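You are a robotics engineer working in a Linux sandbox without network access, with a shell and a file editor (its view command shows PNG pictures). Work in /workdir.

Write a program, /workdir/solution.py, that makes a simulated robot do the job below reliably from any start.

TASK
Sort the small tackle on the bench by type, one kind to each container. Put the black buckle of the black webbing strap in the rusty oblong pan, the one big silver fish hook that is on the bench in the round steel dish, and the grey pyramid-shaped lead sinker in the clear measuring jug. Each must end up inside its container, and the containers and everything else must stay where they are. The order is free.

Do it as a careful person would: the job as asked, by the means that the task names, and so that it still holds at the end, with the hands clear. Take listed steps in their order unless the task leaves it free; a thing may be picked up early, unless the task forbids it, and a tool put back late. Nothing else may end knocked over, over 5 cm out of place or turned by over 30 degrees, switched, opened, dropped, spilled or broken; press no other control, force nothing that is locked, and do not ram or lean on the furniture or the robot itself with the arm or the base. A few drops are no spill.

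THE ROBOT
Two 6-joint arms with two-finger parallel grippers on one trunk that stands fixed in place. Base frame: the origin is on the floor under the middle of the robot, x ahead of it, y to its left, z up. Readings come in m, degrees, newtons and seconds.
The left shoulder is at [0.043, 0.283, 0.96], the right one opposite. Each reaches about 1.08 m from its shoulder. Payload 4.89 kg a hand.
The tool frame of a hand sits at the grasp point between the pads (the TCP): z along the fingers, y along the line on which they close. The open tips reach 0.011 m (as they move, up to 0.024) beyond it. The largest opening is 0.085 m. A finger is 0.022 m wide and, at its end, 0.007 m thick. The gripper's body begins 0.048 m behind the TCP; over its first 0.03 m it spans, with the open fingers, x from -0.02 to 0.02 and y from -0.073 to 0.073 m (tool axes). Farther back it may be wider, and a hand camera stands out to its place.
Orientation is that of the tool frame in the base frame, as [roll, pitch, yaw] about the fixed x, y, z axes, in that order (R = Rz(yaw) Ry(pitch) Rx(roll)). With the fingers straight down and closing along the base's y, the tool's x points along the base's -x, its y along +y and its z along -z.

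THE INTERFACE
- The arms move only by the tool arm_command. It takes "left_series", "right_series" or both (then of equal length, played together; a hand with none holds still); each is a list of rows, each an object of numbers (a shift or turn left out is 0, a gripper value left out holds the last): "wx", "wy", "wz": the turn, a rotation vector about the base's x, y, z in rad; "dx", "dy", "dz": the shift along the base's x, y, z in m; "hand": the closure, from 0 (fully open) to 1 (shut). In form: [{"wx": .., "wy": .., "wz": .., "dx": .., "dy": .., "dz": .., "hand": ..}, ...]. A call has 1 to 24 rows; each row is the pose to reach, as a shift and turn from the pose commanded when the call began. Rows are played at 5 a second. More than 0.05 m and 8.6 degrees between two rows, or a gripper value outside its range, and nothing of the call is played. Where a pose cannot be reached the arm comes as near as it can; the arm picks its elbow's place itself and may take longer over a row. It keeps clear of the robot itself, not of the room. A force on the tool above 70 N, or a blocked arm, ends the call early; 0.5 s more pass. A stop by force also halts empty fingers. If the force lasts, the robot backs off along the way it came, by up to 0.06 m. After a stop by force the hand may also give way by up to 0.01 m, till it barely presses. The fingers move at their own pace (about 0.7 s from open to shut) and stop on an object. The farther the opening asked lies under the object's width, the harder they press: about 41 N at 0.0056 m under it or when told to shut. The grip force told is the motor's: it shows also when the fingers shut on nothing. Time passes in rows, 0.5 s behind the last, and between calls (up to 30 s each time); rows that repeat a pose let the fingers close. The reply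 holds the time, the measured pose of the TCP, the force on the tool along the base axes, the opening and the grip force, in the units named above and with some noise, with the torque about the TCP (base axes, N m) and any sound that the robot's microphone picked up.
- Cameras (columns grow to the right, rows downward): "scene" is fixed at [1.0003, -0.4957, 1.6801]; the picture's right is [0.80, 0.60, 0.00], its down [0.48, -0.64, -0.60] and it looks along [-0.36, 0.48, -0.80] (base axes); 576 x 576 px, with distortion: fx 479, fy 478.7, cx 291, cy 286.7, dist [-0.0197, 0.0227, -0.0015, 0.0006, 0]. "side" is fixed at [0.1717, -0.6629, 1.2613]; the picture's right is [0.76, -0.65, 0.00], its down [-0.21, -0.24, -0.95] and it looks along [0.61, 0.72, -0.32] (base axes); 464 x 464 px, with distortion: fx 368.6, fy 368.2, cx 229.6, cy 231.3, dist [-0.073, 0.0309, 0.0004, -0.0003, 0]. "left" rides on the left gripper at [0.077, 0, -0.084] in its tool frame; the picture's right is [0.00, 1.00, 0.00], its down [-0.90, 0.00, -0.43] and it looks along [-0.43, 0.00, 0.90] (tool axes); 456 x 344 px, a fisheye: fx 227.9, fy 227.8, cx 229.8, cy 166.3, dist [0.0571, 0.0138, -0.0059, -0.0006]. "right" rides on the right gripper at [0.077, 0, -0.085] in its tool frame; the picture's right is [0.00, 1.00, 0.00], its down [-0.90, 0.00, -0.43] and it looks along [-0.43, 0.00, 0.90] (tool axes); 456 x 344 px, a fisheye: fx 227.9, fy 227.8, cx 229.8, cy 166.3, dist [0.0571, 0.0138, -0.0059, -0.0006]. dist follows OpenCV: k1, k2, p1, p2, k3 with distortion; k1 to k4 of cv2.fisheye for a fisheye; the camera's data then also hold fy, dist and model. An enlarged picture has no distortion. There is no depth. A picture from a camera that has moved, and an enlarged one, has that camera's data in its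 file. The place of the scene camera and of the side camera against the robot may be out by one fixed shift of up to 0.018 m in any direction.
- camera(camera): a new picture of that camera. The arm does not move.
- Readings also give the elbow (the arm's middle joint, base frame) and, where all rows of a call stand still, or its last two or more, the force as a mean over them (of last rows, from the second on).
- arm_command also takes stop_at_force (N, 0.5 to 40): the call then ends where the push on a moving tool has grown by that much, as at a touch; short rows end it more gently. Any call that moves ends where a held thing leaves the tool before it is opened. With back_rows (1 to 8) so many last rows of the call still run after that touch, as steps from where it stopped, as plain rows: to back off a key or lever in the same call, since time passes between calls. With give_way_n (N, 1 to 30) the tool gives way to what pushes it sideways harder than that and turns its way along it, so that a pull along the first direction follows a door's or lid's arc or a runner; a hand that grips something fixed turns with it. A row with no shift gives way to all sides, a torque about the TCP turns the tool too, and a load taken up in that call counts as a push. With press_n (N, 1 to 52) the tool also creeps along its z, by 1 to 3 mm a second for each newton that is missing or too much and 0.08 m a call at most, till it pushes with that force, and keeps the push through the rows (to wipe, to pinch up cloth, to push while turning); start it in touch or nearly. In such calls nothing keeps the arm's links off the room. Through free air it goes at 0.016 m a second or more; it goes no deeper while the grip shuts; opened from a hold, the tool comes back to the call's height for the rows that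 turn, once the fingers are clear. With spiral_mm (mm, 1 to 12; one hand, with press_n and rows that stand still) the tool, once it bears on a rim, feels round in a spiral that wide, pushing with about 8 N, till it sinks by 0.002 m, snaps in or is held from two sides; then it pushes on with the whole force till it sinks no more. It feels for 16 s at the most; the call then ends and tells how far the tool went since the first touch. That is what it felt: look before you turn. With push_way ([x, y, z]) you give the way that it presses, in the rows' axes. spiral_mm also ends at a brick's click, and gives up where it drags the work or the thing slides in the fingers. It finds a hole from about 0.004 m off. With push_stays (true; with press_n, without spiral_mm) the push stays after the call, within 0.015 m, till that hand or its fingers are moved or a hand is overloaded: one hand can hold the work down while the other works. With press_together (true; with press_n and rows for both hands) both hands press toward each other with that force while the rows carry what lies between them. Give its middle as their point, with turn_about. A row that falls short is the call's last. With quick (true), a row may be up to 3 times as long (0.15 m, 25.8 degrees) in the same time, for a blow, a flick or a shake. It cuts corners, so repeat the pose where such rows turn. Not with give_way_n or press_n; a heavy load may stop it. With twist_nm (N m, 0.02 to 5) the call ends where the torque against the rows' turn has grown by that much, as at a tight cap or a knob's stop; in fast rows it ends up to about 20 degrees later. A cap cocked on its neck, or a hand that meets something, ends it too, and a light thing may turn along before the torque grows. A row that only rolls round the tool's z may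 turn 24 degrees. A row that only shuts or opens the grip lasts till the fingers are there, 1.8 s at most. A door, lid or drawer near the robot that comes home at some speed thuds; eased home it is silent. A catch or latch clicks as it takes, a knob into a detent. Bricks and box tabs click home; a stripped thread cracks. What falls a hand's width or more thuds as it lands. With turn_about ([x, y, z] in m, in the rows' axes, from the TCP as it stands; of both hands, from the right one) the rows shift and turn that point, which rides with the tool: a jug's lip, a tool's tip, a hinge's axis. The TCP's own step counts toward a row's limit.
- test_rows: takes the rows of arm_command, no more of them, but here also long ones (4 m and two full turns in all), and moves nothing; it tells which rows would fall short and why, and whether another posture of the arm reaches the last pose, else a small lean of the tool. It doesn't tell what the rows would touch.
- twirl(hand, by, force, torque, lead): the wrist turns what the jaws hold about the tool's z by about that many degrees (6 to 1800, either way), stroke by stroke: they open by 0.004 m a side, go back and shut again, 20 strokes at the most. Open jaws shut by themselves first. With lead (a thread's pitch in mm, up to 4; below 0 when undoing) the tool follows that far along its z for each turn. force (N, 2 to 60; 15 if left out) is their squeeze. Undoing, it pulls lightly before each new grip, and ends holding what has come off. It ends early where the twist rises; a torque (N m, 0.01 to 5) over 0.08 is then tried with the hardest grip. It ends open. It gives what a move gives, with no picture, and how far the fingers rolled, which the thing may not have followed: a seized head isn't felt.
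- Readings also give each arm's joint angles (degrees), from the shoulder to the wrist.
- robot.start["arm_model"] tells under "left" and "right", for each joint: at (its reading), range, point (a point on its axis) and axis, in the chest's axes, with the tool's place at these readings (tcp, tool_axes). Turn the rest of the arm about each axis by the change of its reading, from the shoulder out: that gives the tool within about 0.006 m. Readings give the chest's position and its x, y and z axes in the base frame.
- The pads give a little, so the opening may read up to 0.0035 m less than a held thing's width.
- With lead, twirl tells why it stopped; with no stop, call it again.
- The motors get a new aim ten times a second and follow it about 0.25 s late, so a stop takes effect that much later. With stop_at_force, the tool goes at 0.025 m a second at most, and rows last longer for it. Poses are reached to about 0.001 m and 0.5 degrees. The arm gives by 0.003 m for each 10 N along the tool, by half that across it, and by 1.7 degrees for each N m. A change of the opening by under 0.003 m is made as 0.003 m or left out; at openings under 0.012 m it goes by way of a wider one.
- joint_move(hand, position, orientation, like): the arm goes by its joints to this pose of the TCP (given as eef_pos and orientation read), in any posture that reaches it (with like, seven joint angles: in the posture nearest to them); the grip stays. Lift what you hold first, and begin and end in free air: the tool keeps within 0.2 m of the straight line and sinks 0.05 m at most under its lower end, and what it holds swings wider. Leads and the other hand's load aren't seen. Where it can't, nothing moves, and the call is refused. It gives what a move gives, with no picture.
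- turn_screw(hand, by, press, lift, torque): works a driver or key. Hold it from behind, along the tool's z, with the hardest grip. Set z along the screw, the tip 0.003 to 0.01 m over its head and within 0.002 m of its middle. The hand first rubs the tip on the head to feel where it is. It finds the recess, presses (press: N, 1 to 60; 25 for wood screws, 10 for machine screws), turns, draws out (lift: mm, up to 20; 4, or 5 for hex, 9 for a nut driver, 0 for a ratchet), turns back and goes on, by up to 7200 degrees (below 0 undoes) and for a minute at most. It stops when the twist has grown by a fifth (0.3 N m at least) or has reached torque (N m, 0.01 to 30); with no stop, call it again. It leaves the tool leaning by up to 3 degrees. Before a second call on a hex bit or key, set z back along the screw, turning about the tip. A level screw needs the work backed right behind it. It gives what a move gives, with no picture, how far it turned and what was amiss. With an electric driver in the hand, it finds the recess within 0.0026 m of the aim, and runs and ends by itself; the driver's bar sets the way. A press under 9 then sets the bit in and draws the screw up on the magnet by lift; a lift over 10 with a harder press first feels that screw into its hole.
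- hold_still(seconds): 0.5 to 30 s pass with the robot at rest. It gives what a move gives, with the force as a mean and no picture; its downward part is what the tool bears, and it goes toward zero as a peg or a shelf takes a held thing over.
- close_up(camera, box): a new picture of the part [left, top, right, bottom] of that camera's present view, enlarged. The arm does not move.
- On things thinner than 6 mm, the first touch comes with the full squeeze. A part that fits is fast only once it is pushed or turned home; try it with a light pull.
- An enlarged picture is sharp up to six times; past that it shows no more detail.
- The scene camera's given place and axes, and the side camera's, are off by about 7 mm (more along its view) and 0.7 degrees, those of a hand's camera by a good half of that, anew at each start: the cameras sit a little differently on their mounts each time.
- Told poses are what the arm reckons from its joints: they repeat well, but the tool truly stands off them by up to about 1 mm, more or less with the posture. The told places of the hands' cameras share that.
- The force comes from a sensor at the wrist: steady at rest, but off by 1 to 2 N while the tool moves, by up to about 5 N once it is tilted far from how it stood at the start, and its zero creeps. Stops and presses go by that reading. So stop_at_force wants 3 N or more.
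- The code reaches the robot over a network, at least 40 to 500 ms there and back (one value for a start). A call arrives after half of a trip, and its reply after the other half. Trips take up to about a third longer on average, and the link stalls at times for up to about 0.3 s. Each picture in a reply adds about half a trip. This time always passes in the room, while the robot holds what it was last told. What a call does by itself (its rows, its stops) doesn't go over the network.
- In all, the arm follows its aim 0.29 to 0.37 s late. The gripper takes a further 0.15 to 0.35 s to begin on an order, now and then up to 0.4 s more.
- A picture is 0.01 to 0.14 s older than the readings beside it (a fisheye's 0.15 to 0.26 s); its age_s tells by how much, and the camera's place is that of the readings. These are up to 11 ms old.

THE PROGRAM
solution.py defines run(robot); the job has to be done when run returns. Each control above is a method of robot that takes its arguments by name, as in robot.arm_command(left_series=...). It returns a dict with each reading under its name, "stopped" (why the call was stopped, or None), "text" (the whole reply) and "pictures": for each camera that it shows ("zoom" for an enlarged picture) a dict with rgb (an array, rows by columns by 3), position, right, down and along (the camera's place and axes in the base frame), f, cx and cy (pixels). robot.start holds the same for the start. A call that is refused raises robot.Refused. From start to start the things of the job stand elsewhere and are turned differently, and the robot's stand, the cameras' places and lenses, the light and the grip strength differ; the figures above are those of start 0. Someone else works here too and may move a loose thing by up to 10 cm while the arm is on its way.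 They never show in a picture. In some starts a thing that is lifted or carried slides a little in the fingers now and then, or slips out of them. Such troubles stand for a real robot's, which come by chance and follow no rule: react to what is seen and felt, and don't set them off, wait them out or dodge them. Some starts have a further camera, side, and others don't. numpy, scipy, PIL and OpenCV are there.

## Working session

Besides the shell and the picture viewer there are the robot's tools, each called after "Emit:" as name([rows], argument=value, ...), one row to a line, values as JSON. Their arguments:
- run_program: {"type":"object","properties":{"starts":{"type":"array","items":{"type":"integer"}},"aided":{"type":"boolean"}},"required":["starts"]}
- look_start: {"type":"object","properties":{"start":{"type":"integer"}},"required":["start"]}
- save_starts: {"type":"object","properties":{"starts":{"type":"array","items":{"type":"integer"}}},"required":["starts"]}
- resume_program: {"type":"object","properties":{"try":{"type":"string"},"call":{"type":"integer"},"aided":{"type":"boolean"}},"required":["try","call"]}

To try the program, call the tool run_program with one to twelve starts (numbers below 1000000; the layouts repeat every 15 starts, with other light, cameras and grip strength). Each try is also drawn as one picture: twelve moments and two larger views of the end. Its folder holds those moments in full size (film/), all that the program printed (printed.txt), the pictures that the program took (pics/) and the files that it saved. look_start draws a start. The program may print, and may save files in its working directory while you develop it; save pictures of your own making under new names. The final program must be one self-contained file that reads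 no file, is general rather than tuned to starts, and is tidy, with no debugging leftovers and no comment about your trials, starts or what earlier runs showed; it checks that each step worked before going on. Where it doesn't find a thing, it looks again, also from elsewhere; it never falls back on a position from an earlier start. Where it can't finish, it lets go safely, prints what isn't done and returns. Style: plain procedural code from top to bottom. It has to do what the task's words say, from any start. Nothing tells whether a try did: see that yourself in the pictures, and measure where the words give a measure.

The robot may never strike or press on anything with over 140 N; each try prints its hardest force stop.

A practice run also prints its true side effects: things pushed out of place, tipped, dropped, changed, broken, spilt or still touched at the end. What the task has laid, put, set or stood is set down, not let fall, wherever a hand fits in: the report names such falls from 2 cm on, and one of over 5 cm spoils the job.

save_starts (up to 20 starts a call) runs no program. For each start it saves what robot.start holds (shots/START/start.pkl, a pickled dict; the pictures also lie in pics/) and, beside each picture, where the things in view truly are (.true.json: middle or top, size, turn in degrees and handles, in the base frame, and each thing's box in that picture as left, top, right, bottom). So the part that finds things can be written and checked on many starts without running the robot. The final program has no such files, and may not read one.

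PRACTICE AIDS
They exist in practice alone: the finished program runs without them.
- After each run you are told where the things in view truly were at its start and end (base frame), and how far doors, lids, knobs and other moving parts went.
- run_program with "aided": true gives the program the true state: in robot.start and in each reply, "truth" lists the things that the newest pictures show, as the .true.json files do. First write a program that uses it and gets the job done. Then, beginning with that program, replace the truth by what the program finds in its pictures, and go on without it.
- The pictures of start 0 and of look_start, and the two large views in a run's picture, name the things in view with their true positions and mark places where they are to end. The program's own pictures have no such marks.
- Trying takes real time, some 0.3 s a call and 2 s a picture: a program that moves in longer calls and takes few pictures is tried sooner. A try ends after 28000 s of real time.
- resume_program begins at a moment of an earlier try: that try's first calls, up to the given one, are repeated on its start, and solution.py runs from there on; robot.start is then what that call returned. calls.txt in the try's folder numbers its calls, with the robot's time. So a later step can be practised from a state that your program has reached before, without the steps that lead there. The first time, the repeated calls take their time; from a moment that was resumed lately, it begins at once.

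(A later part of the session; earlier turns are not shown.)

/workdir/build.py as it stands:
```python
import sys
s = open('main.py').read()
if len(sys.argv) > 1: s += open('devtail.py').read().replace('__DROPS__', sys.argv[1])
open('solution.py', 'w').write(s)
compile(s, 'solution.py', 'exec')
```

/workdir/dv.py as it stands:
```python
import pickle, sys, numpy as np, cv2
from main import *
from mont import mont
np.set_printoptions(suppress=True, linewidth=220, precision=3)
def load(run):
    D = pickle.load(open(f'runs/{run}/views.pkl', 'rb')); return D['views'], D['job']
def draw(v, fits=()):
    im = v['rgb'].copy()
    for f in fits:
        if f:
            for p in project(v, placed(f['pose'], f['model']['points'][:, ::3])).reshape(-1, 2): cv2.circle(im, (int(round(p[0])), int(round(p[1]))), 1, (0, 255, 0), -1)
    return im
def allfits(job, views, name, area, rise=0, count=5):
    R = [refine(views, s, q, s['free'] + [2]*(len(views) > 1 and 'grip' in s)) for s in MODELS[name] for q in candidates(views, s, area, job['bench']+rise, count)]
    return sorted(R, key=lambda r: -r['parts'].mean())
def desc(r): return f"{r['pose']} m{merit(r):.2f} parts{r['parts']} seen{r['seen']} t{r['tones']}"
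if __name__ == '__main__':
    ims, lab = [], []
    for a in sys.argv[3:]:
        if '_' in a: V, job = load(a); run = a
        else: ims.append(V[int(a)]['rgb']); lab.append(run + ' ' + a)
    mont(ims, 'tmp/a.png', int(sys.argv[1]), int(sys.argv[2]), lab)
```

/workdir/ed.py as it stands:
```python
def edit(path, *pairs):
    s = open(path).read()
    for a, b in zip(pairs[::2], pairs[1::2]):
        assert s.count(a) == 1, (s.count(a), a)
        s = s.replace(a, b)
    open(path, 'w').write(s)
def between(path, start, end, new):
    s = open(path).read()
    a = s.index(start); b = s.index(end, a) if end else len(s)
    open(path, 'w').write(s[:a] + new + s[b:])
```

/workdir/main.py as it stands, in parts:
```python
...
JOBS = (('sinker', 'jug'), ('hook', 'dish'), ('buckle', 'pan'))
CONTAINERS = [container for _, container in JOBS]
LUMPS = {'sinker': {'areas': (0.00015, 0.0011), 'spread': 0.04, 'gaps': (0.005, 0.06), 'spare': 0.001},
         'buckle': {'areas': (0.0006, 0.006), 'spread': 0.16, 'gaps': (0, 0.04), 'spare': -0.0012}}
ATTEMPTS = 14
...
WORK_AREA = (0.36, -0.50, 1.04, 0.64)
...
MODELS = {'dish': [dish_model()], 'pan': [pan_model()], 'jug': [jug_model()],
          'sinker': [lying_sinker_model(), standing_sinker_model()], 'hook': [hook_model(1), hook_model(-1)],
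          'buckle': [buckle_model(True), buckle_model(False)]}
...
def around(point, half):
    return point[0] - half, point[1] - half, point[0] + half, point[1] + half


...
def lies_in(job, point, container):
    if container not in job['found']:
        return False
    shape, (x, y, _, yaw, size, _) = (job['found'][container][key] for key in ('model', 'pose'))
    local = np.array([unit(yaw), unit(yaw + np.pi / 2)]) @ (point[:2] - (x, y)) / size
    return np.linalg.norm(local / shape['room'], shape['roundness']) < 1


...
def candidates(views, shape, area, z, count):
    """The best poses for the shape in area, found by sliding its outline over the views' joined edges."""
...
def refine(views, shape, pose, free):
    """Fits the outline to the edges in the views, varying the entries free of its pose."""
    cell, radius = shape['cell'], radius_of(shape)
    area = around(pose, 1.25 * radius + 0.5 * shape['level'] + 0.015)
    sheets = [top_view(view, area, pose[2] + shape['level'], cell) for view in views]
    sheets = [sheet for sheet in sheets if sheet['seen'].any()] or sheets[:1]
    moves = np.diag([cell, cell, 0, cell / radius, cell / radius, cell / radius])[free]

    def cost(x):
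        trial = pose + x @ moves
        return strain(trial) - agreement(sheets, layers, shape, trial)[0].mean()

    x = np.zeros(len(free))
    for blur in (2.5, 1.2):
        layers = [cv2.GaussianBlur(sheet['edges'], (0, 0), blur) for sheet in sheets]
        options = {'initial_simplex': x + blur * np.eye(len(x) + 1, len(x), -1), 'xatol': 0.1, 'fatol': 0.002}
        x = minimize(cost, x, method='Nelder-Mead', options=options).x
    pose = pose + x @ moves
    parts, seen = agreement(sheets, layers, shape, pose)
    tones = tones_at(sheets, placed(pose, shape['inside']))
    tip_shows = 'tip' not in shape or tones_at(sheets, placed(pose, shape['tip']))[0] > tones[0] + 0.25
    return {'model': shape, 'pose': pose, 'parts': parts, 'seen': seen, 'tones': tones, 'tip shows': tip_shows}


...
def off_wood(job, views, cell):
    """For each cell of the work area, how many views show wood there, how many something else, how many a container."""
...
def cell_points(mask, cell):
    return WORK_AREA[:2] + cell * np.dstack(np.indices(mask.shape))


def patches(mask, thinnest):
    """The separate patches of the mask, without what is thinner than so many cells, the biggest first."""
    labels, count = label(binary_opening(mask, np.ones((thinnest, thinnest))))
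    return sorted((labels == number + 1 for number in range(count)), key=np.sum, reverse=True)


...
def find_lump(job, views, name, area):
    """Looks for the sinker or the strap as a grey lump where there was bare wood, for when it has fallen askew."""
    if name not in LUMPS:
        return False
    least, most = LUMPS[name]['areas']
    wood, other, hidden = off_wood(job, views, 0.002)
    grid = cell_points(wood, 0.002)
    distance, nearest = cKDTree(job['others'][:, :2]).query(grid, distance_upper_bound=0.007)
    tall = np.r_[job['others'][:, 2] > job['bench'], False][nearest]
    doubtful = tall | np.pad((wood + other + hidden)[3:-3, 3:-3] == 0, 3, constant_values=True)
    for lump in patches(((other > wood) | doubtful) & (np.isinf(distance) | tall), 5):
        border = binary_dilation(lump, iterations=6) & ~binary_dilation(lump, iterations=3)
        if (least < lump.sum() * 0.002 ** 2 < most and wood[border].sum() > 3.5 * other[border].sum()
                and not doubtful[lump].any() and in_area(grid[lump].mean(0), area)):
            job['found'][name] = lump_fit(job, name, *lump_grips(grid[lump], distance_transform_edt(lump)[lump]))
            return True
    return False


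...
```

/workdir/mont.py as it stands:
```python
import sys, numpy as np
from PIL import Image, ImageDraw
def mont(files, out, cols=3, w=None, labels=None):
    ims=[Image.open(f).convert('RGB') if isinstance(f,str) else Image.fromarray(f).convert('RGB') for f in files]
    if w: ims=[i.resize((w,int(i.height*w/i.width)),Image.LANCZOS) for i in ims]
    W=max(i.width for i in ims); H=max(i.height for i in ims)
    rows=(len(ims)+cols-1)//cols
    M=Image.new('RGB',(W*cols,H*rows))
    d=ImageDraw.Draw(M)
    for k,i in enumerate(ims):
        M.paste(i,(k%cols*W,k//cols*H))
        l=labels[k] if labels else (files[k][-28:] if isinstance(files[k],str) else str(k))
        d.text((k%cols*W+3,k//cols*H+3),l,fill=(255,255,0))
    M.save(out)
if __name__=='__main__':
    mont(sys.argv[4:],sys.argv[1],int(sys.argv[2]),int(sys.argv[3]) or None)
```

View /workdir/tmp/a.png

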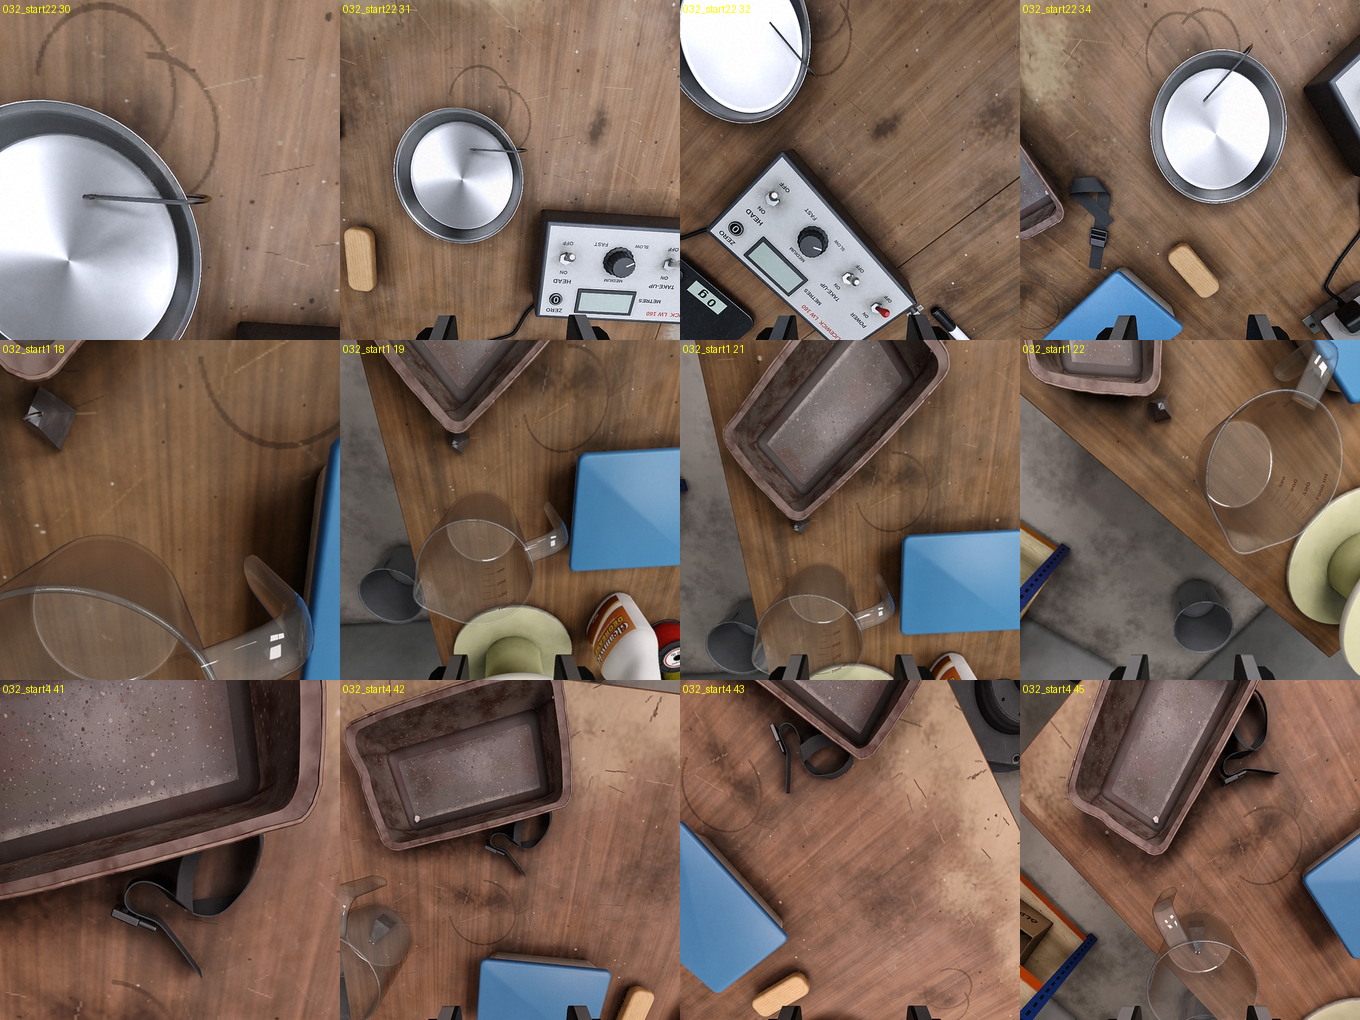

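```bash
cd /workdir && cat > t_lu.py <<'EOF'
from dv import *
def lumps(job, views, spot, show):
    wood, other, hidden = off_wood(job, views, 0.002)
    grid = cell_points(wood, 0.002)
    distance, nearest = cKDTree(job['others'][:, :2]).query(grid, distance_upper_bound=0.007)
    tall = np.r_[job['others'][:, 2] > job['bench'], False][nearest]
    doubtful = tall | np.pad((wood + other + hidden)[3:-3, 3:-3] == 0, 3, constant_values=True)
    mask = ((other > wood) | doubtful) & (np.isinf(distance) | tall)
    for lump in patches(mask, 5):
        if np.linalg.norm(grid[lump] - spot, axis=1).min() > 0.06: continue
        border = binary_dilation(lump, iterations=6) & ~binary_dilation(lump, iterations=3)
        print('  lump', grid[lump].mean(0), 'area %.5f' % (lump.sum() * 4e-6), 'border', wood[border].sum(), other[border].sum(), 'doubt', doubtful[lump].any())
    i, j = ((np.array(spot) - WORK_AREA[:2]) / 0.002).astype(int)
    im = np.uint8(np.dstack([other, wood, hidden]) * 60); im2 = np.uint8(np.dstack([mask, binary_opening(mask, np.ones((5, 5))), ~np.isinf(distance)]) * 255)
    show += [cv2.resize(x[i-40:i+40, j-40:j+40], (320, 320), interpolation=cv2.INTER_NEAREST) for x in (im, im2)]
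if __name__ == '__main__':
    show = []
    V, job = load('032_start1'); spot = (0.79, -0.203)
    for k in (18, 19, 20, 21, 22):
        R = allfits(job, [V[k]], 'sinker', around(spot, 0.02)); R = [r for r in R if 'tip' in r['model']]
        print(k, desc(R[0]), R[0]['tip shows'])
        print('   cands', min(np.linalg.norm(p[:2] - spot) for p in candidates([V[k]], MODELS['sinker'][1], around((0.85, -0.14), 0.14), job['bench'], 8)))
    lumps(job, V[19:23], spot, show)
    V, job = load('032_start4'); print('strap'); lumps(job, V[42:46], (0.64, -0.18), show)
    cv2.imwrite('tmp/a.png', np.hstack(show)[..., ::-1])
EOF
python t_lu.py
```

```text
18 [ 0.791 -0.205  0.8    1.005  0.987  1.   ] m0.26 parts[0.542 0.693 0.179 0.654] seen[1. 1. 1. 1.] t[-0.323 -0.379] True
   cands 0.0030528675044947315
19 [ 0.792 -0.205  0.8    1.035  0.976  1.   ] m0.22 parts[0.167 0.727 0.352 0.349] seen[1. 1. 1. 1.] t[-0.705 -0.299] True
   cands 0.0038209946349085097
20 [ 0.809 -0.186  0.8    0.023  1.008  1.   ] m0.00 parts[ 0.35  -0.002 -0.     0.   ] seen[0.238 0.245 0.229 0.   ] t[0. 0.] False
   cands 0.12367845406537062
21 [ 0.799 -0.208  0.8    1.401  0.918  1.   ] m0.00 parts[0.431 0.351 0.335 0.357] seen[1. 1. 1. 1.] t[-0.393 -0.046] False
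   cands 0.010121264743103929
22 [ 0.791 -0.204  0.8    1.027  0.983  1.   ] m0.15 parts[0.432 0.696 0.055 0.53 ] seen[1. 1. 1. 1.] t[-0.823 -0.266] True
   cands 0.002126029162546889
  lump [ 0.793 -0.203] area 0.00014 border 288.0 0.0 doubt False
strap
  lump [ 0.629 -0.165] area 0.00026 border 329.0 109.0 doubt False
```

View /workdir/tmp/a.png

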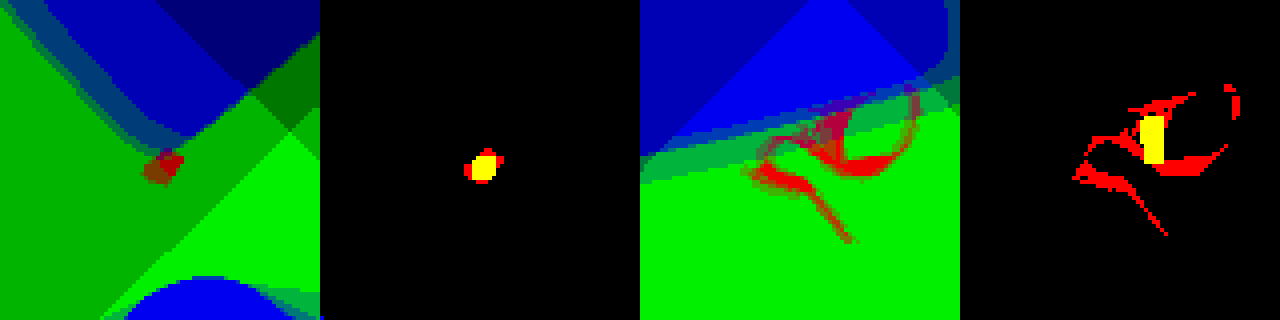

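```bash
cd /workdir && cat story.py; python story.py 032_start13 sinker | cut -c1-190 | head -70; ls runs/*/views.pkl | wc -l; df -h . | tail -1
```

```text
from dv import *
import re
NAMES = {'hook': 'big fishing hook', 'sinker': 'small lead pyramid sinker', 'buckle': 'strap buckle'}
run = sys.argv[1]; V, job = load(run); L = open(f'runs/{run}/log.txt').read().split('\n')
want = sys.argv[2:] or list(NAMES); out = []; cur = None; last = None; lastp = ''
def mm(x): return ','.join(str(int(round(float(a) * 1000))) for a in x)
for l in L:
    m = re.match(r'(FIND|LUMP) (hook|sinker|buckle) \[([\d, ]+)\] \[([^\]]*)\] (.*)', l)
    if l.startswith('   move'):
        lastp = mm(re.search(r'p=\[([^\]]*)\]', l).group(1).split())
        if cur in want and 'left the tool' in l: out.append(f'SLIP@{lastp}\n')
        if cur in want and 'force on the tool' in l: out.append('touch' + lastp.split(',')[-1])
    if m:
        cur = m.group(2); ids = [int(i) for i in m.group(3).split(',')]
        if cur not in want: continue
        t = [t for i in ids for t in V[i].get('truth') or [] if t['name'] == NAMES[cur]]
        if t and (last is None or np.linalg.norm(np.array(t[0]['centre']) - last) > 0.006):
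            last = np.array(t[0]['centre']); out.append(f"<T {mm(last - job['bench'] * UP)} t{t[0]['tilt']}>")
        if m.group(1) == 'LUMP': out.append(f'L{ids[0]}:{mm(m.group(4).split())}')
        elif m.group(5) == 'False': out.append(f'x{ids[0]}')
        else:
            q = re.match(r'\[([^\]]*)\] (m\S+)', m.group(5)); p = q.group(1).split()
            out.append(f"{ids[0]}:{mm(p[:3] if float(p[2]) > 0.01 else p[:2])}{q.group(2).replace('m0', 'm')}")
    elif cur in want:
        if l.startswith('DROPPED'): out.append(f'DROP@{lastp}\n')
        elif l.startswith('PICK'): out.append('GOT' if l.endswith('ok') else 'miss;')
        elif l.startswith('SLIDE True'): out.append('slide')
        elif l.startswith('GRASP'): out.append('G' + re.sub(r'[ .]+', ' ', l.split('] [')[1].split(']')[0]).strip().replace(' ', '/') + 'w' + l.split('.')[-1])
        elif l.startswith('PLACE') and l.endswith('True'): out.append('PLACED\n')
        elif l.startswith('SET_DOWN'): out.append('setdown\n')
        elif l.startswith('PUT_AWAY'): out.append('END\n')
s = ' '.join(out); s = re.sub(r'(x\d+)( x\d+)+ (x\d+)', r'\1..\3', s); print(run, s)
032_start13 <T 477,122,10 t4> 3:493,124m.77 15:493,124m.74 16:493,124m.73 G-180/0/-175w019 touch23 GOT DROP@491,124,26
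 <T 944,-163,5 t162> x18 19:955,-172m.78 20:955,-172m.76 G-173/-19/-63w019 touch27 GOT SLIP@898,-222,205
 <T 959,-252,7 t89> x22 23:970,-242m.67 24:970,-241m.66 G-177/6/-150w019 G-177/4/-140w048 touch47 miss; 26:970,-241m.71 27:970,-241m.68 G-177/6/-149w019 G-177/4/-140w048 touch46 miss; 29:970
 <T 869,-220,11 t89> 45:882,-210m.70 END
 71:882,-210m.71 END

99
/dev/vda        252G  7.5G   74G  10% /
```

```bash
cd /workdir && python story.py 032_start13 sinker | sed -n 3p; grep "FIND jug" runs/032_start13/log.txt | cut -c1-125 | sed -n 2,14p; python dv.py 4 340 032_start13 23 24 30 33 36 39 41 42
```

```text
 <T 959,-252,7 t89> x22 23:970,-242m.67 24:970,-241m.66 G-177/6/-150w019 G-177/4/-140w048 touch47 miss; 26:970,-241m.71 27:970,-241m.68 G-177/6/-149w019 G-177/4/-140w048 touch46 miss; 29:970,-241m.70 30:970,-241m.67 G-177/6/-149w019 touch47 miss; 32:970,-241m.70 33:970,-241m.67 G-175/5/-129w019 G-178/37/-159w048 miss; 35:970,-241m.69 36:970,-241m.75 G-172/34/-105w019 G-179/5/-170w048 touch40 miss; 38:970,-241m.64 39:970,-241m.74 G-172/34/-105w019 touch27 miss; <T 964,-248,7 t89> 41:970,-233m.77 42:970,-234m.77 G171/-31/99w019 touch28 GOT PLACED
FIND jug [14] [ 0.73 -0.41  1.01 -0.13] [ 0.8725 -0.2702  0.      3.1761  1.0019  1.    ] m0.60 [0.7  0.77 0.57] [ 0.05 -0.21
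FIND jug [17] [ 0.73 -0.41  1.01 -0.13] [ 0.8724 -0.2702  0.      3.1744  1.0033  1.    ] m0.60 [0.7  0.75 0.57] [ 0.05 -0.2 
FIND jug [21] [ 0.73 -0.41  1.01 -0.13] [ 0.8722 -0.2703  0.      3.1768  1.0039  1.    ] m0.61 [0.71 0.77 0.58] [ 0.04 -0.21
FIND jug [25] [ 0.73 -0.41  1.01 -0.13] [ 0.8711 -0.271   0.      3.173   1.0028  1.    ] m0.61 [0.7  0.77 0.58] [ 0.05 -0.2 
FIND jug [28] [ 0.73 -0.41  1.01 -0.13] [ 0.8721 -0.2706  0.      3.172   1.0038  1.    ] m0.65 [0.71 0.75 0.63] [ 0.05 -0.21
FIND jug [31] [ 0.73 -0.41  1.01 -0.13] [ 0.8707 -0.271   0.      3.1723  1.0026  1.    ] m0.61 [0.71 0.76 0.58] [ 0.05 -0.21
FIND jug [34] [ 0.73 -0.41  1.01 -0.13] [ 0.8527 -0.2366  0.      3.5503  1.0075  1.    ] m0.69 [0.68 0.75 0.71] [ 0.11 -0.22
FIND jug [37] [ 0.71 -0.38  0.99 -0.1 ] [ 0.8584 -0.2397  0.      3.5601  1.0034  1.    ] m0.68 [0.71 0.71 0.67] [ 0.08 -0.21
FIND jug [40] [ 0.72 -0.38  1.   -0.1 ] [ 0.8512 -0.2157  0.      3.705   1.005   1.    ] m0.67 [0.68 0.74 0.67] [ 0.1  -0.21
FIND jug [43] [0] [ 0.8505 -0.2142  0.      3.705   1.005   1.    ] m0.66 [0.4  0.67 0.66] [ 0.07 -0.18]
FIND jug [44] [ 0.71 -0.35  0.99 -0.07] [ 0.8511 -0.2159  0.      3.6901  1.0103  1.    ] m0.70 [0.75 0.74 0.69] [ 0.1  -0.22
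FIND jug [70] [ 0.71 -0.36  0.99 -0.08] [ 0.8511 -0.216   0.      3.6899  1.0091  1.    ] m0.69 [0.74 0.74 0.68] [ 0.11 -0.22
```

View /workdir/tmp/a.png

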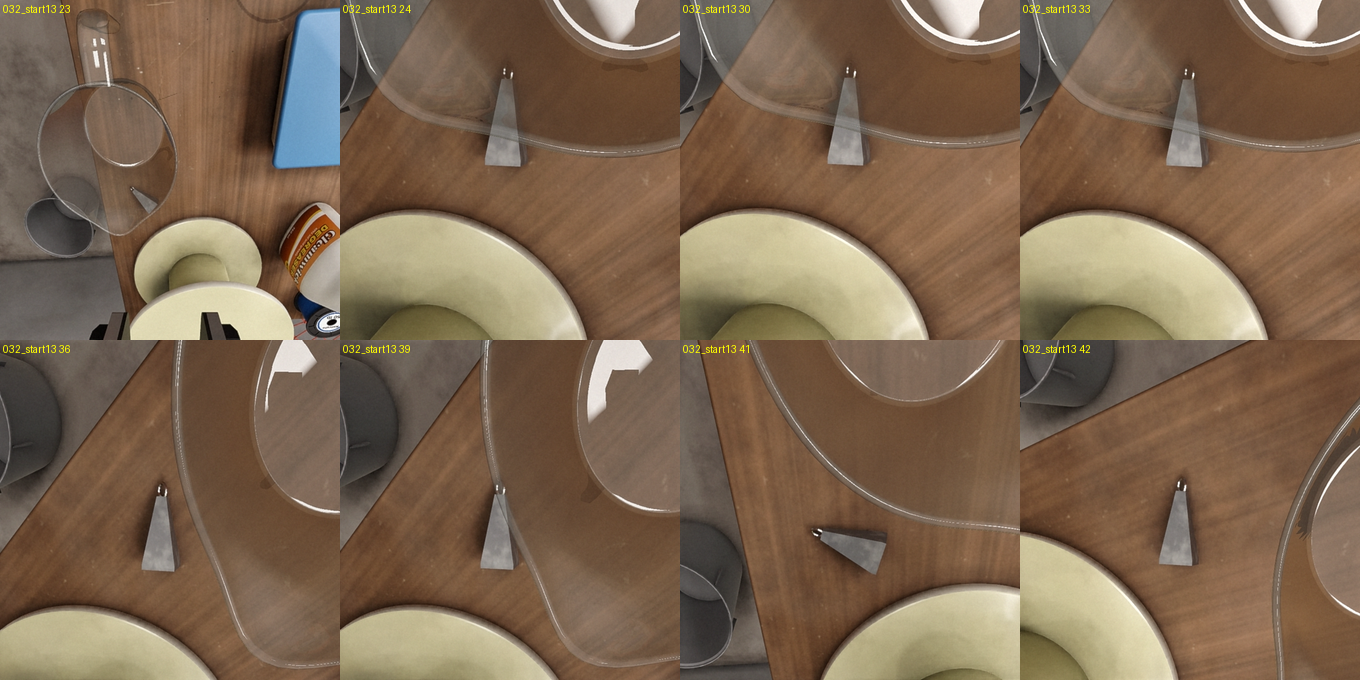

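```bash
cd /workdir && cp main.py main_old9.py && python - <<'EOF'
from ed import *
edit('main.py', """LUMPS = {'sinker': {'areas': (0.00015, 0.0011), 'spread': 0.04, 'gaps': (0.005, 0.06), 'spare': 0.001},
         'buckle': {'areas': (0.0006, 0.006), 'spread': 0.16, 'gaps': (0, 0.04), 'spare': -0.0012}}""",
"""LUMPS = {'sinker': {'areas': (0.00015, 0.0011), 'thinnest': 3, 'spread': 0.04, 'gaps': (0.005, 0.06), 'spare': 0.001},
         'buckle': {'areas': (0.0006, 0.006), 'thinnest': 1, 'spread': 0.16, 'gaps': (0, 0.04), 'spare': -0.0012}}""",
"""    for lump in patches(((other > wood) | doubtful) & (np.isinf(distance) | tall), 5):
""", """    grey = ((other > wood) | doubtful) & (np.isinf(distance) | tall)
    for lump in patches(grey, 5) + patches(grey, LUMPS[name]['thinnest']):
""")
EOF
cat > t_lu2.py <<'EOF'
import glob, re, os, time
from dv import *
import main, main_old9
NAMES = {'sinker': 'small lead pyramid sinker', 'buckle': 'strap buckle'}
runs = sorted(glob.glob('runs/*/views.pkl'))[int(sys.argv[1])::2]
for p in runs:
    run = p.split('/')[1]
    try: V, job = load(run)
    except Exception: continue
    if 'others' not in job or 'edges' not in job: continue
    L = [m.groups() for l in open(f'runs/{run}/log.txt') for m in [re.match(r'FIND (sinker|buckle) \[([\d, ]+)\] \[([^\]]*)\] (.*)', l)] if m]
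    groups = []
    for k in range(len(L) - 3):
        G = L[k:k + 4]
        if all(g[3] == 'False' and g[0] == G[0][0] and g[2] == G[0][2] and ',' not in g[1] for g in G) and int(G[3][1]) == int(G[0][1]) + 3: groups.append((G[0][0], [int(g[1]) for g in G]))
    groups += [(g[0], [int(i) for i in g[1].split(',')]) for g in L if ',' in g[1] and g[3] == 'False' and not g[1].startswith('3,')]
    for name, ids in groups:
        views = [V[i] for i in ids]
        if 'fingertips' not in views[0]: continue
        t = [t for v in views for t in v.get('truth') or [] if t['name'] == NAMES[name]]
        t = np.array(t[0]['centre']) if t else None
        out = []
        for M in (main_old9, main):
            j = dict(job, found=dict(job['found'])); t0 = time.process_time()
            r = M.find_lump(j, views, name, WORK_AREA)
            out.append(None if not r else j['found'][name]['pose'][:2])
        cont = dict(JOBS)[name]
        print(run, name, ids[0], len(ids), 'T', t, 'IN' if t is not None and lies_in(job, t, cont) else 'out', 'old', out[0], 'new', out[1], 'CHANGED' if (out[0] is None) != (out[1] is None) else 'BOTHNONE' if out[1] is None else '', '%.1fs' % (time.process_time() - t0), flush=True)
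EOF
(python t_lu2.py 0 > tmp/l0.txt 2>&1 &  python t_lu2.py 1 > tmp/l1.txt 2>&1; wait); cat tmp/l0.txt tmp/l1.txt | wc -l; grep -h CHANGED tmp/l?.txt | sort; echo; grep -h BOTHNONE tmp/l?.txt | grep -c " IN "; grep -h BOTHNONE tmp/l?.txt | grep " out " | sort | cut -d' ' -f1,2 | uniq -c; tail -n2 tmp/l?.txt
```

```text
122
019_start24 sinker 19 4 T [ 0.559 -0.103  0.831] out old None new [ 0.558 -0.098] CHANGED 0.2s
019_start24 sinker 33 4 T [ 0.559 -0.103  0.831] out old None new [ 0.556 -0.098] CHANGED 0.2s
020_start45 sinker 128 4 T [ 0.699 -0.021  0.82 ] out old None new [ 0.716 -0.28 ] CHANGED 0.2s
020_start45 sinker 142 4 T [ 0.699 -0.021  0.82 ] out old None new [ 0.73 -0.28] CHANGED 0.2s
020_start45 sinker 71 8 T [ 0.699 -0.021  0.82 ] out old None new [ 0.55  -0.278] CHANGED 0.3s
020_start47 sinker 134 8 T [ 0.698 -0.212  0.801] out old None new [ 0.482 -0.244] CHANGED 0.3s
020_start47 sinker 22 4 T [ 0.576 -0.13   0.803] out old None new [ 0.56  -0.122] CHANGED 0.2s
023_start24 sinker 43 8 T [ 0.559 -0.103  0.831] out old None new [ 0.584 -0.17 ] CHANGED 0.3s
032_start1 sinker 19 4 T [ 0.79  -0.203  0.823] out old None new [ 0.794 -0.204] CHANGED 0.2s
032_start1 sinker 33 4 T [ 0.79  -0.203  0.823] out old None new [ 0.79 -0.2 ] CHANGED 0.2s
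032_start1 sinker 76 4 T [ 0.79  -0.203  0.823] out old None new [ 0.792 -0.202] CHANGED 0.2s
032_start1 sinker 90 4 T [ 0.79  -0.203  0.823] out old None new [ 0.792 -0.202] CHANGED 0.2s
032_start4 buckle 42 4 T [ 0.648 -0.192  0.81 ] out old None new [ 0.624 -0.166] CHANGED 0.2s
032_start4 buckle 56 4 T [ 0.648 -0.192  0.81 ] out old None new [ 0.624 -0.166] CHANGED 0.2s
032_start4 buckle 74 4 T [ 0.648 -0.192  0.81 ] out old None new [ 0.624 -0.166] CHANGED 0.2s
032_start4 buckle 88 4 T [ 0.648 -0.192  0.81 ] out old None new [ 0.626 -0.166] CHANGED 0.2s

16
      2 017_start37 sinker
      1 017_start41 buckle
      2 017_start43 sinker
      2 018_start54 sinker
      6 019_start24 sinker
      8 019_start43 sinker
      8 020_start36 sinker
      8 020_start43 sinker
      7 020_start45 sinker
      3 020_start47 sinker
      1 021_start57 sinker
      2 021_start68 sinker
      3 023_start24 sinker
      4 032_start1 sinker
      4 032_start4 buckle
==> tmp/l0.txt <==
032_start4 buckle 78 8 T [ 0.648 -0.192  0.81 ] out old None new None BOTHNONE 0.4s
032_start4 buckle 92 8 T [ 0.648 -0.192  0.81 ] out old None new None BOTHNONE 0.3s

==> tmp/l1.txt <==
032_start37 buckle 52 4 T [0.559 0.04  0.815] IN old None new None BOTHNONE 0.2s
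032_start37 buckle 62 4 T [0.559 0.04  0.815] IN old None new None BOTHNONE 0.2s
```

```bash
cd /workdir && sed -i "s/'thinnest': 3,/'thinnest': 4,/" main.py && (python t_lu2.py 0 > tmp/l0.txt 2>&1 &  python t_lu2.py 1 > tmp/l1.txt 2>&1; wait); grep -h CHANGED tmp/l?.txt | sort
```

```text
019_start24 sinker 19 4 T [ 0.559 -0.103  0.831] out old None new [ 0.558 -0.098] CHANGED 0.2s
020_start43 sinker 46 8 T [ 0.685 -0.215  0.825] out old None new [ 0.604 -0.314] CHANGED 0.3s
020_start45 sinker 71 8 T [ 0.699 -0.021  0.82 ] out old None new [ 0.55  -0.278] CHANGED 0.3s
020_start47 sinker 134 8 T [ 0.698 -0.212  0.801] out old None new [ 0.482 -0.244] CHANGED 0.3s
023_start24 sinker 43 8 T [ 0.559 -0.103  0.831] out old None new [ 0.584 -0.17 ] CHANGED 0.3s
032_start1 sinker 19 4 T [ 0.79  -0.203  0.823] out old None new [ 0.792 -0.202] CHANGED 0.2s
032_start1 sinker 33 4 T [ 0.79  -0.203  0.823] out old None new [ 0.79 -0.2 ] CHANGED 0.2s
032_start1 sinker 76 4 T [ 0.79  -0.203  0.823] out old None new [ 0.792 -0.202] CHANGED 0.2s
032_start1 sinker 90 4 T [ 0.79  -0.203  0.823] out old None new [ 0.792 -0.202] CHANGED 0.2s
032_start4 buckle 42 4 T [ 0.648 -0.192  0.81 ] out old None new [ 0.624 -0.166] CHANGED 0.2s
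032_start4 buckle 56 4 T [ 0.648 -0.192  0.81 ] out old None new [ 0.624 -0.166] CHANGED 0.2s
032_start4 buckle 74 4 T [ 0.648 -0.192  0.81 ] out old None new [ 0.624 -0.166] CHANGED 0.2s
032_start4 buckle 88 4 T [ 0.648 -0.192  0.81 ] out old None new [ 0.626 -0.166] CHANGED 0.2s
```

```bash
cd /workdir && python build.py "{'sinker':[(5,25)],'hook':[(8,30)],'buckle':[(3,25)]}"
```

```text
(no output)
```

Emit:
run_program(starts=[1,4,15,20,26,27], aided=true)

```text
start 1: the program ran to its end; ended at 782 s after 372 calls; force stops 0; side effects: none; picture: runs/033_start1/film.png
truly, at the start (base frame, m): strap buckle middle [0.718, 0.26, 0.805], turned 66.0 degrees; rusty loaf pan middle [0.668, -0.157, 0.829], turned 132.0 degrees; big fishing hook middle [0.709, 0.481, 0.802], turned -166.0 degrees; steel parts dish middle [0.915, 0.358, 0.821], turned -88.0 degrees; small lead pyramid sinker middle [0.661, 0.047, 0.81], turned 118.0 degrees; measuring jug middle [0.892, -0.168, 0.873], turned 113.0 degrees
truly, at the end (base frame, m): strap buckle middle [0.697, -0.185, 0.806], turned 86.0 degrees; rusty loaf pan middle [0.668, -0.157, 0.829], turned 132.0 degrees; big fishing hook middle [0.917, 0.362, 0.816], turned -115.0 degrees; steel parts dish middle [0.915, 0.358, 0.821], turned -88.0 degrees; small lead pyramid sinker middle [0.875, -0.172, 0.827], turned 35.0 degrees; measuring jug middle [0.894, -0.167, 0.873], turned 109.0 degrees
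truly, parts that move: drive head switch turns from 0 (shut) to 48 (open) degrees: -0 at the start, -0 to -0 on the way, -0 at the end; speed dial turns from 0 (shut) to 240 (open) degrees: 0 at the start, 0 to 0 on the way, 0 at the end; counter zero key slides from 0 (shut) to 2 (open) mm: -0 at the start, -0 to -0 on the way, -0 at the end; tool drawer slides from 0 (shut) to 320 (open) mm: 0 at the start, 0 to 0 on the way, 0 at the end; take-up switch turns from 0 (shut) to 48 (open) degrees: -0 at the start, -0 to -0 on the way, -0 at the end; power switch turns from 0 (shut) to 48 (open) degrees: -0 at the start, -0 to -0 on the way, -0 at the end; kitchen scale tare button slides from 0 (shut) to 2 (open) mm: -0 at the start, -0 to -0 on the way, -0 at the end; degreaser bottle trigger turns from 0 (shut) to 20 (open) degrees: -0 at the start, -0 to -0 on the way, -0 at the end
The sinker lies in the jug.
The hook lies in the dish.
The buckle lies in the pan.
DROP-s back*2 DROP-h back DROP-b no-b*5 lump*2 miss no-b*5 lump*2 miss no-b*5 lump*2 miss no-b*5 lump*2 miss no-b*5 lump*2 no-b cpu 107

start 4: the program ran to its end; ended at 488 s after 237 calls; force stops 0; side effects: none; picture: runs/033_start4/film.png
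truly, at the start (base frame, m): strap buckle middle [0.625, -0.022, 0.802], turned -152.0 degrees; rusty loaf pan middle [0.564, -0.219, 0.825], turned -78.0 degrees; big fishing hook middle [0.702, 0.422, 0.799], turned 149.0 degrees; steel parts dish middle [0.933, 0.179, 0.819], turned 107.0 degrees; small lead pyramid sinker middle [0.522, 0.069, 0.807], turned 34.0 degrees; measuring jug middle [0.754, -0.364, 0.87], turned 160.0 degrees
truly, at the end (base frame, m): strap buckle middle [0.573, -0.261, 0.807], turned -127.0 degrees; rusty loaf pan middle [0.564, -0.219, 0.825], turned -78.0 degrees; big fishing hook middle [0.927, 0.175, 0.814], turned 173.0 degrees; steel parts dish middle [0.933, 0.179, 0.819], turned 107.0 degrees; small lead pyramid sinker middle [0.77, -0.348, 0.806], turned 124.0 degrees; measuring jug middle [0.754, -0.363, 0.87], turned 161.0 degrees
truly, parts that move: drive head switch turns from 0 (shut) to 48 (open) degrees: -0 at the start, -0 to -0 on the way, -0 at the end; speed dial turns from 0 (shut) to 240 (open) degrees: 0 at the start, 0 to 0 on the way, 0 at the end; take-up switch turns from 0 (shut) to 48 (open) degrees: -0 at the start, -0 to -0 on the way, -0 at the end; tool drawer slides from 0 (shut) to 320 (open) mm: 0 at the start, 0 to 0 on the way, 0 at the end; counter zero key slides from 0 (shut) to 2 (open) mm: -0 at the start, -0 to -0 on the way, -0 at the end; power switch turns from 0 (shut) to 48 (open) degrees: -0 at the start, -0 to -0 on the way, -0 at the end; degreaser bottle trigger turns from 0 (shut) to 20 (open) degrees: -0 at the start, -0 to -0 on the way, -0 at the end; tackle drawer slides from 0 (shut) to 320 (open) mm: 0 at the start, 0 to 0 on the way, 0 at the end
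The sinker lies in the jug.
The hook lies in the dish.
The buckle lies in the pan.
DROP-s miss*2 DROP-h back DROP-b slide miss cpu 57

start 15: the program ran to its end; ended at 565 s after 276 calls; force stops 0; side effects: none; picture: runs/033_start15/film.png
truly, at the start (base frame, m): strap buckle middle [0.652, 0.255, 0.801], turned -46.0 degrees; rusty loaf pan middle [0.655, -0.231, 0.826], turned -175.0 degrees; big fishing hook middle [0.713, 0.153, 0.798], turned -143.0 degrees; steel parts dish middle [0.888, 0.227, 0.819], turned 180.0 degrees; small lead pyramid sinker middle [0.569, 0.031, 0.806], turned 6.0 degrees; measuring jug middle [0.889, -0.248, 0.869], turned -11.0 degrees; black webbing strap middle [0.68, 0.238, 0.8], its own corners [[0.621, 0.3, 0.797], [0.608, 0.287, 0.797], [0.657, 0.237, 0.798], [0.661, 0.219, 0.798]], 88% lying open
truly, at the end (base frame, m): strap buckle middle [0.614, -0.235, 0.807], turned -45.0 degrees; rusty loaf pan middle [0.655, -0.231, 0.826], turned -175.0 degrees; big fishing hook middle [0.889, 0.225, 0.813], turned -145.0 degrees; steel parts dish middle [0.888, 0.227, 0.819], turned 180.0 degrees; small lead pyramid sinker middle [0.856, -0.264, 0.81], turned -3.0 degrees; measuring jug middle [0.886, -0.25, 0.869], turned -10.0 degrees
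truly, parts that move: drive head switch turns from 0 (shut) to 48 (open) degrees: -0 at the start, -0 to -0 on the way, -0 at the end; speed dial turns from 0 (shut) to 240 (open) degrees: 0 at the start, 0 to 0 on the way, 0 at the end; counter zero key slides from 0 (shut) to 2 (open) mm: -0 at the start, -0 to -0 on the way, -0 at the end; tool drawer slides from 0 (shut) to 320 (open) mm: 0 at the start, 0 to 0 on the way, 0 at the end; take-up switch turns from 0 (shut) to 48 (open) degrees: -0 at the start, -0 to -0 on the way, -0 at the end; power switch turns from 0 (shut) to 48 (open) degrees: -0 at the start, -0 to -0 on the way, -0 at the end; kitchen scale tare button slides from 0 (shut) to 2 (open) mm: -0 at the start, -0 to -0 on the way, -0 at the end; degreaser bottle trigger turns from 0 (shut) to 20 (open) degrees: -0 at the start, -0 to -0 on the way, -0 at the end
The sinker lies in the jug.
The hook lies in the dish.
The buckle lies in the pan.
DROP-s DROP-h back DROP-b slide miss SLIP*2 no-s back cpu 62

start 20: the program ran to its end; ended at 691 s after 315 calls; force stops 0; side effects: none; picture: runs/033_start20/film.png
truly, at the start (base frame, m): strap buckle middle [0.647, 0.112, 0.806], turned 156.0 degrees; rusty loaf pan middle [0.492, -0.291, 0.829], turned -87.0 degrees; big fishing hook middle [0.672, 0.181, 0.803], turned -130.0 degrees; steel parts dish middle [0.835, 0.202, 0.823], turned 90.0 degrees; small lead pyramid sinker middle [0.593, 0.288, 0.81], turned -156.0 degrees; measuring jug middle [0.747, -0.325, 0.873], turned 60.0 degrees; black webbing strap middle [0.614, 0.117, 0.804], its own corners [[0.692, 0.082, 0.801], [0.699, 0.098, 0.801], [0.635, 0.126, 0.803], [0.625, 0.142, 0.803]], 88%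 lying open; drive head switch middle [0.792, 0.338, 0.891], turned to -0.0 degrees (shut 0.0, open 48.0); blue tub lid middle [0.807, -0.102, 0.858], turned -91.0 degrees; degreaser bottle trigger middle [0.962, -0.093, 1.026], turned to -0.0 degrees (shut 0.0, open 20.0); white rinse tub middle [0.807, -0.102, 0.831], turned -91.0 degrees
truly, at the end (base frame, m): strap buckle middle [0.493, -0.332, 0.808], turned 173.0 degrees; rusty loaf pan middle [0.492, -0.291, 0.829], turned -87.0 degrees; big fishing hook middle [0.836, 0.201, 0.818], turned -135.0 degrees; steel parts dish middle [0.835, 0.202, 0.823], turned 90.0 degrees; small lead pyramid sinker middle [0.761, -0.334, 0.812], turned -173.0 degrees; measuring jug middle [0.747, -0.324, 0.873], turned 60.0 degrees; black webbing strap middle [0.5, -0.339, 0.816], its own corners [[0.535, -0.308, 0.823], [0.532, -0.311, 0.805], [0.473, -0.341, 0.805], [0.47, -0.358, 0.808]], 50% lying open; white plastic chip middle [0.524, -0.368, 0.806], turned -77.0 degrees
truly, parts that move: drive head switch turns from 0 (shut) to 48 (open) degrees: -0 at the start, -0 to -0 on the way, -0 at the end; degreaser bottle trigger turns from 0 (shut) to 20 (open) degrees: -0 at the start, -0 to -0 on the way, -0 at the end; speed dial turns from 0 (shut) to 240 (open) degrees: 0 at the start, 0 to 0 on the way, 0 at the end; counter zero key slides from 0 (shut) to 2 (open) mm: -0 at the start, -0 to -0 on the way, -0 at the end; take-up switch turns from 0 (shut) to 48 (open) degrees: -0 at the start, -0 to -0 on the way, -0 at the end; power switch turns from 0 (shut) to 48 (open) degrees: -0 at the start, -0 to -0 on the way, -0 at the end; tool drawer slides from 0 (shut) to 320 (open) mm: 0 at the start, 0 to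 0 on the way, 0 at the end; kitchen scale tare button slides from 0 (shut) to 2 (open) mm: -0 at the start, -0 to -0 on the way, -0 at the end
The sinker lies in the jug.
The hook lies in the dish.
The buckle left the hand in the pan, but is not made out there.
DROP-s DROP-h back DROP-b no-b*5 lump*2 no-b*2 miss no-b*5 lump*2 no-b*5 lump*2 no-b*10 cpu 105

start 26: the program ran to its end; ended at 813 s after 408 calls; force stops 0; side effects: none; picture: runs/033_start26/film.png
truly, at the start (base frame, m): strap buckle middle [0.609, 0.126, 0.795], turned 166.0 degrees; rusty loaf pan middle [0.589, -0.157, 0.819], turned -84.0 degrees; big fishing hook middle [0.645, 0.262, 0.792], turned 162.0 degrees; steel parts dish middle [0.934, 0.179, 0.81], turned -6.0 degrees; small lead pyramid sinker middle [0.525, 0.08, 0.8], turned -62.0 degrees; measuring jug middle [0.774, -0.321, 0.863], turned 151.0 degrees
truly, at the end (base frame, m): strap buckle middle [0.593, -0.197, 0.801], turned -137.0 degrees; rusty loaf pan middle [0.589, -0.157, 0.819], turned -84.0 degrees; big fishing hook middle [0.931, 0.178, 0.805], turned 130.0 degrees; steel parts dish middle [0.934, 0.179, 0.81], turned -6.0 degrees; small lead pyramid sinker middle [0.798, -0.343, 0.804], turned -93.0 degrees; measuring jug middle [0.783, -0.333, 0.863], turned 148.0 degrees
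truly, parts that move: drive head switch turns from 0 (shut) to 48 (open) degrees: -0 at the start, -0 to -0 on the way, -0 at the end; speed dial turns from 0 (shut) to 240 (open) degrees: 0 at the start, 0 to 0 on the way, 0 at the end; counter zero key slides from 0 (shut) to 2 (open) mm: -0 at the start, -0 to -0 on the way, -0 at the end; take-up switch turns from 0 (shut) to 48 (open) degrees: -0 at the start, -0 to -0 on the way, -0 at the end; tool drawer slides from 0 (shut) to 320 (open) mm: 0 at the start, 0 to 0 on the way, 0 at the end; power switch turns from 0 (shut) to 48 (open) degrees: -0 at the start, -0 to -0 on the way, -0 at the end; degreaser bottle trigger turns from 0 (shut) to 20 (open) degrees: -0 at the start, -0 to -0 on the way, -0 at the end; tackle drawer slides from 0 (shut) to 320 (open) mm: 0 at the start, 0 to 0 on the way, 0 at the end
The sinker lies in the jug.
The hook lies in the dish.
The buckle lies in the pan.
DROP-s miss*9 DROP-h back DROP-b miss slide miss lump cpu 75

start 27: the program ran to its end; ended at 683 s after 304 calls; force stops 0; side effects: none; picture: runs/033_start27/film.png
truly, at the start (base frame, m): strap buckle middle [0.571, 0.096, 0.81], turned -9.0 degrees; rusty loaf pan middle [0.598, -0.123, 0.834], turned 161.0 degrees; big fishing hook middle [0.464, 0.041, 0.807], turned 99.0 degrees; steel parts dish middle [0.702, 0.259, 0.827], turned -162.0 degrees; small lead pyramid sinker middle [0.483, 0.227, 0.815], turned 50.0 degrees; measuring jug middle [0.85, -0.219, 0.877], turned 114.0 degrees; drive head switch middle [0.764, 0.407, 0.895], turned to -0.0 degrees (shut 0.0, open 48.0); speed dial middle [0.768, 0.475, 0.887], turned to 0.0 degrees (shut 0.0, open 240.0);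 take-up switch middle [0.756, 0.541, 0.895], turned to -0.0 degrees (shut 0.0, open 48.0); counter zero key middle [0.833, 0.406, 0.877], slid to -0.0 (shut 0.0, open 0.002); black webbing strap middle [0.604, 0.1, 0.808], its own corners [[0.519, 0.113, 0.806], [0.517, 0.096, 0.806], [0.586, 0.085, 0.807], [0.6, 0.073, 0.807]], 88% lying open; power switch middle [0.752, 0.601, 0.895], turned to -0.0 degrees (shut 0.0, open 48.0)
truly, at the end (base frame, m): strap buckle middle [0.634, -0.136, 0.815], turned 40.0 degrees; rusty loaf pan middle [0.598, -0.123, 0.834], turned 161.0 degrees; big fishing hook middle [0.702, 0.259, 0.822], turned 100.0 degrees; steel parts dish middle [0.702, 0.259, 0.827], turned -162.0 degrees; small lead pyramid sinker middle [0.86, -0.231, 0.834], turned 88.0 degrees; measuring jug middle [0.853, -0.222, 0.877], turned 113.0 degrees
truly, parts that move: drive head switch turns from 0 (shut) to 48 (open) degrees: -0 at the start, -0 to -0 on the way, -0 at the end; speed dial turns from 0 (shut) to 240 (open) degrees: 0 at the start, 0 to 0 on the way, 0 at the end; take-up switch turns from 0 (shut) to 48 (open) degrees: -0 at the start, -0 to -0 on the way, -0 at the end; counter zero key slides from 0 (shut) to 2 (open) mm: -0 at the start, -0 to -0 on the way, -0 at the end; power switch turns from 0 (shut) to 48 (open) degrees: -0 at the start, -0 to -0 on the way, -0 at the end; tool drawer slides from 0 (shut) to 320 (open) mm: 0 at the start, 0 to 0 on the way, 0 at the end; degreaser bottle trigger turns from 0 (shut) to 20 (open) degrees: -0 at the start, -0 to -0 on the way, -0 at the end; kitchen scale tare button slides from 0 (shut) to 2 (open) mm: -0 at the start, -0 to -0 on the way, -0 at the end
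The sinker lies in the jug.
The hook lies in the dish.
The buckle lies in the pan.
DROP-s no-s*4 miss no-s*3 back no-s*3 miss no-s*3 back DROP-h miss slide miss DROP-b slide miss cpu 77
```

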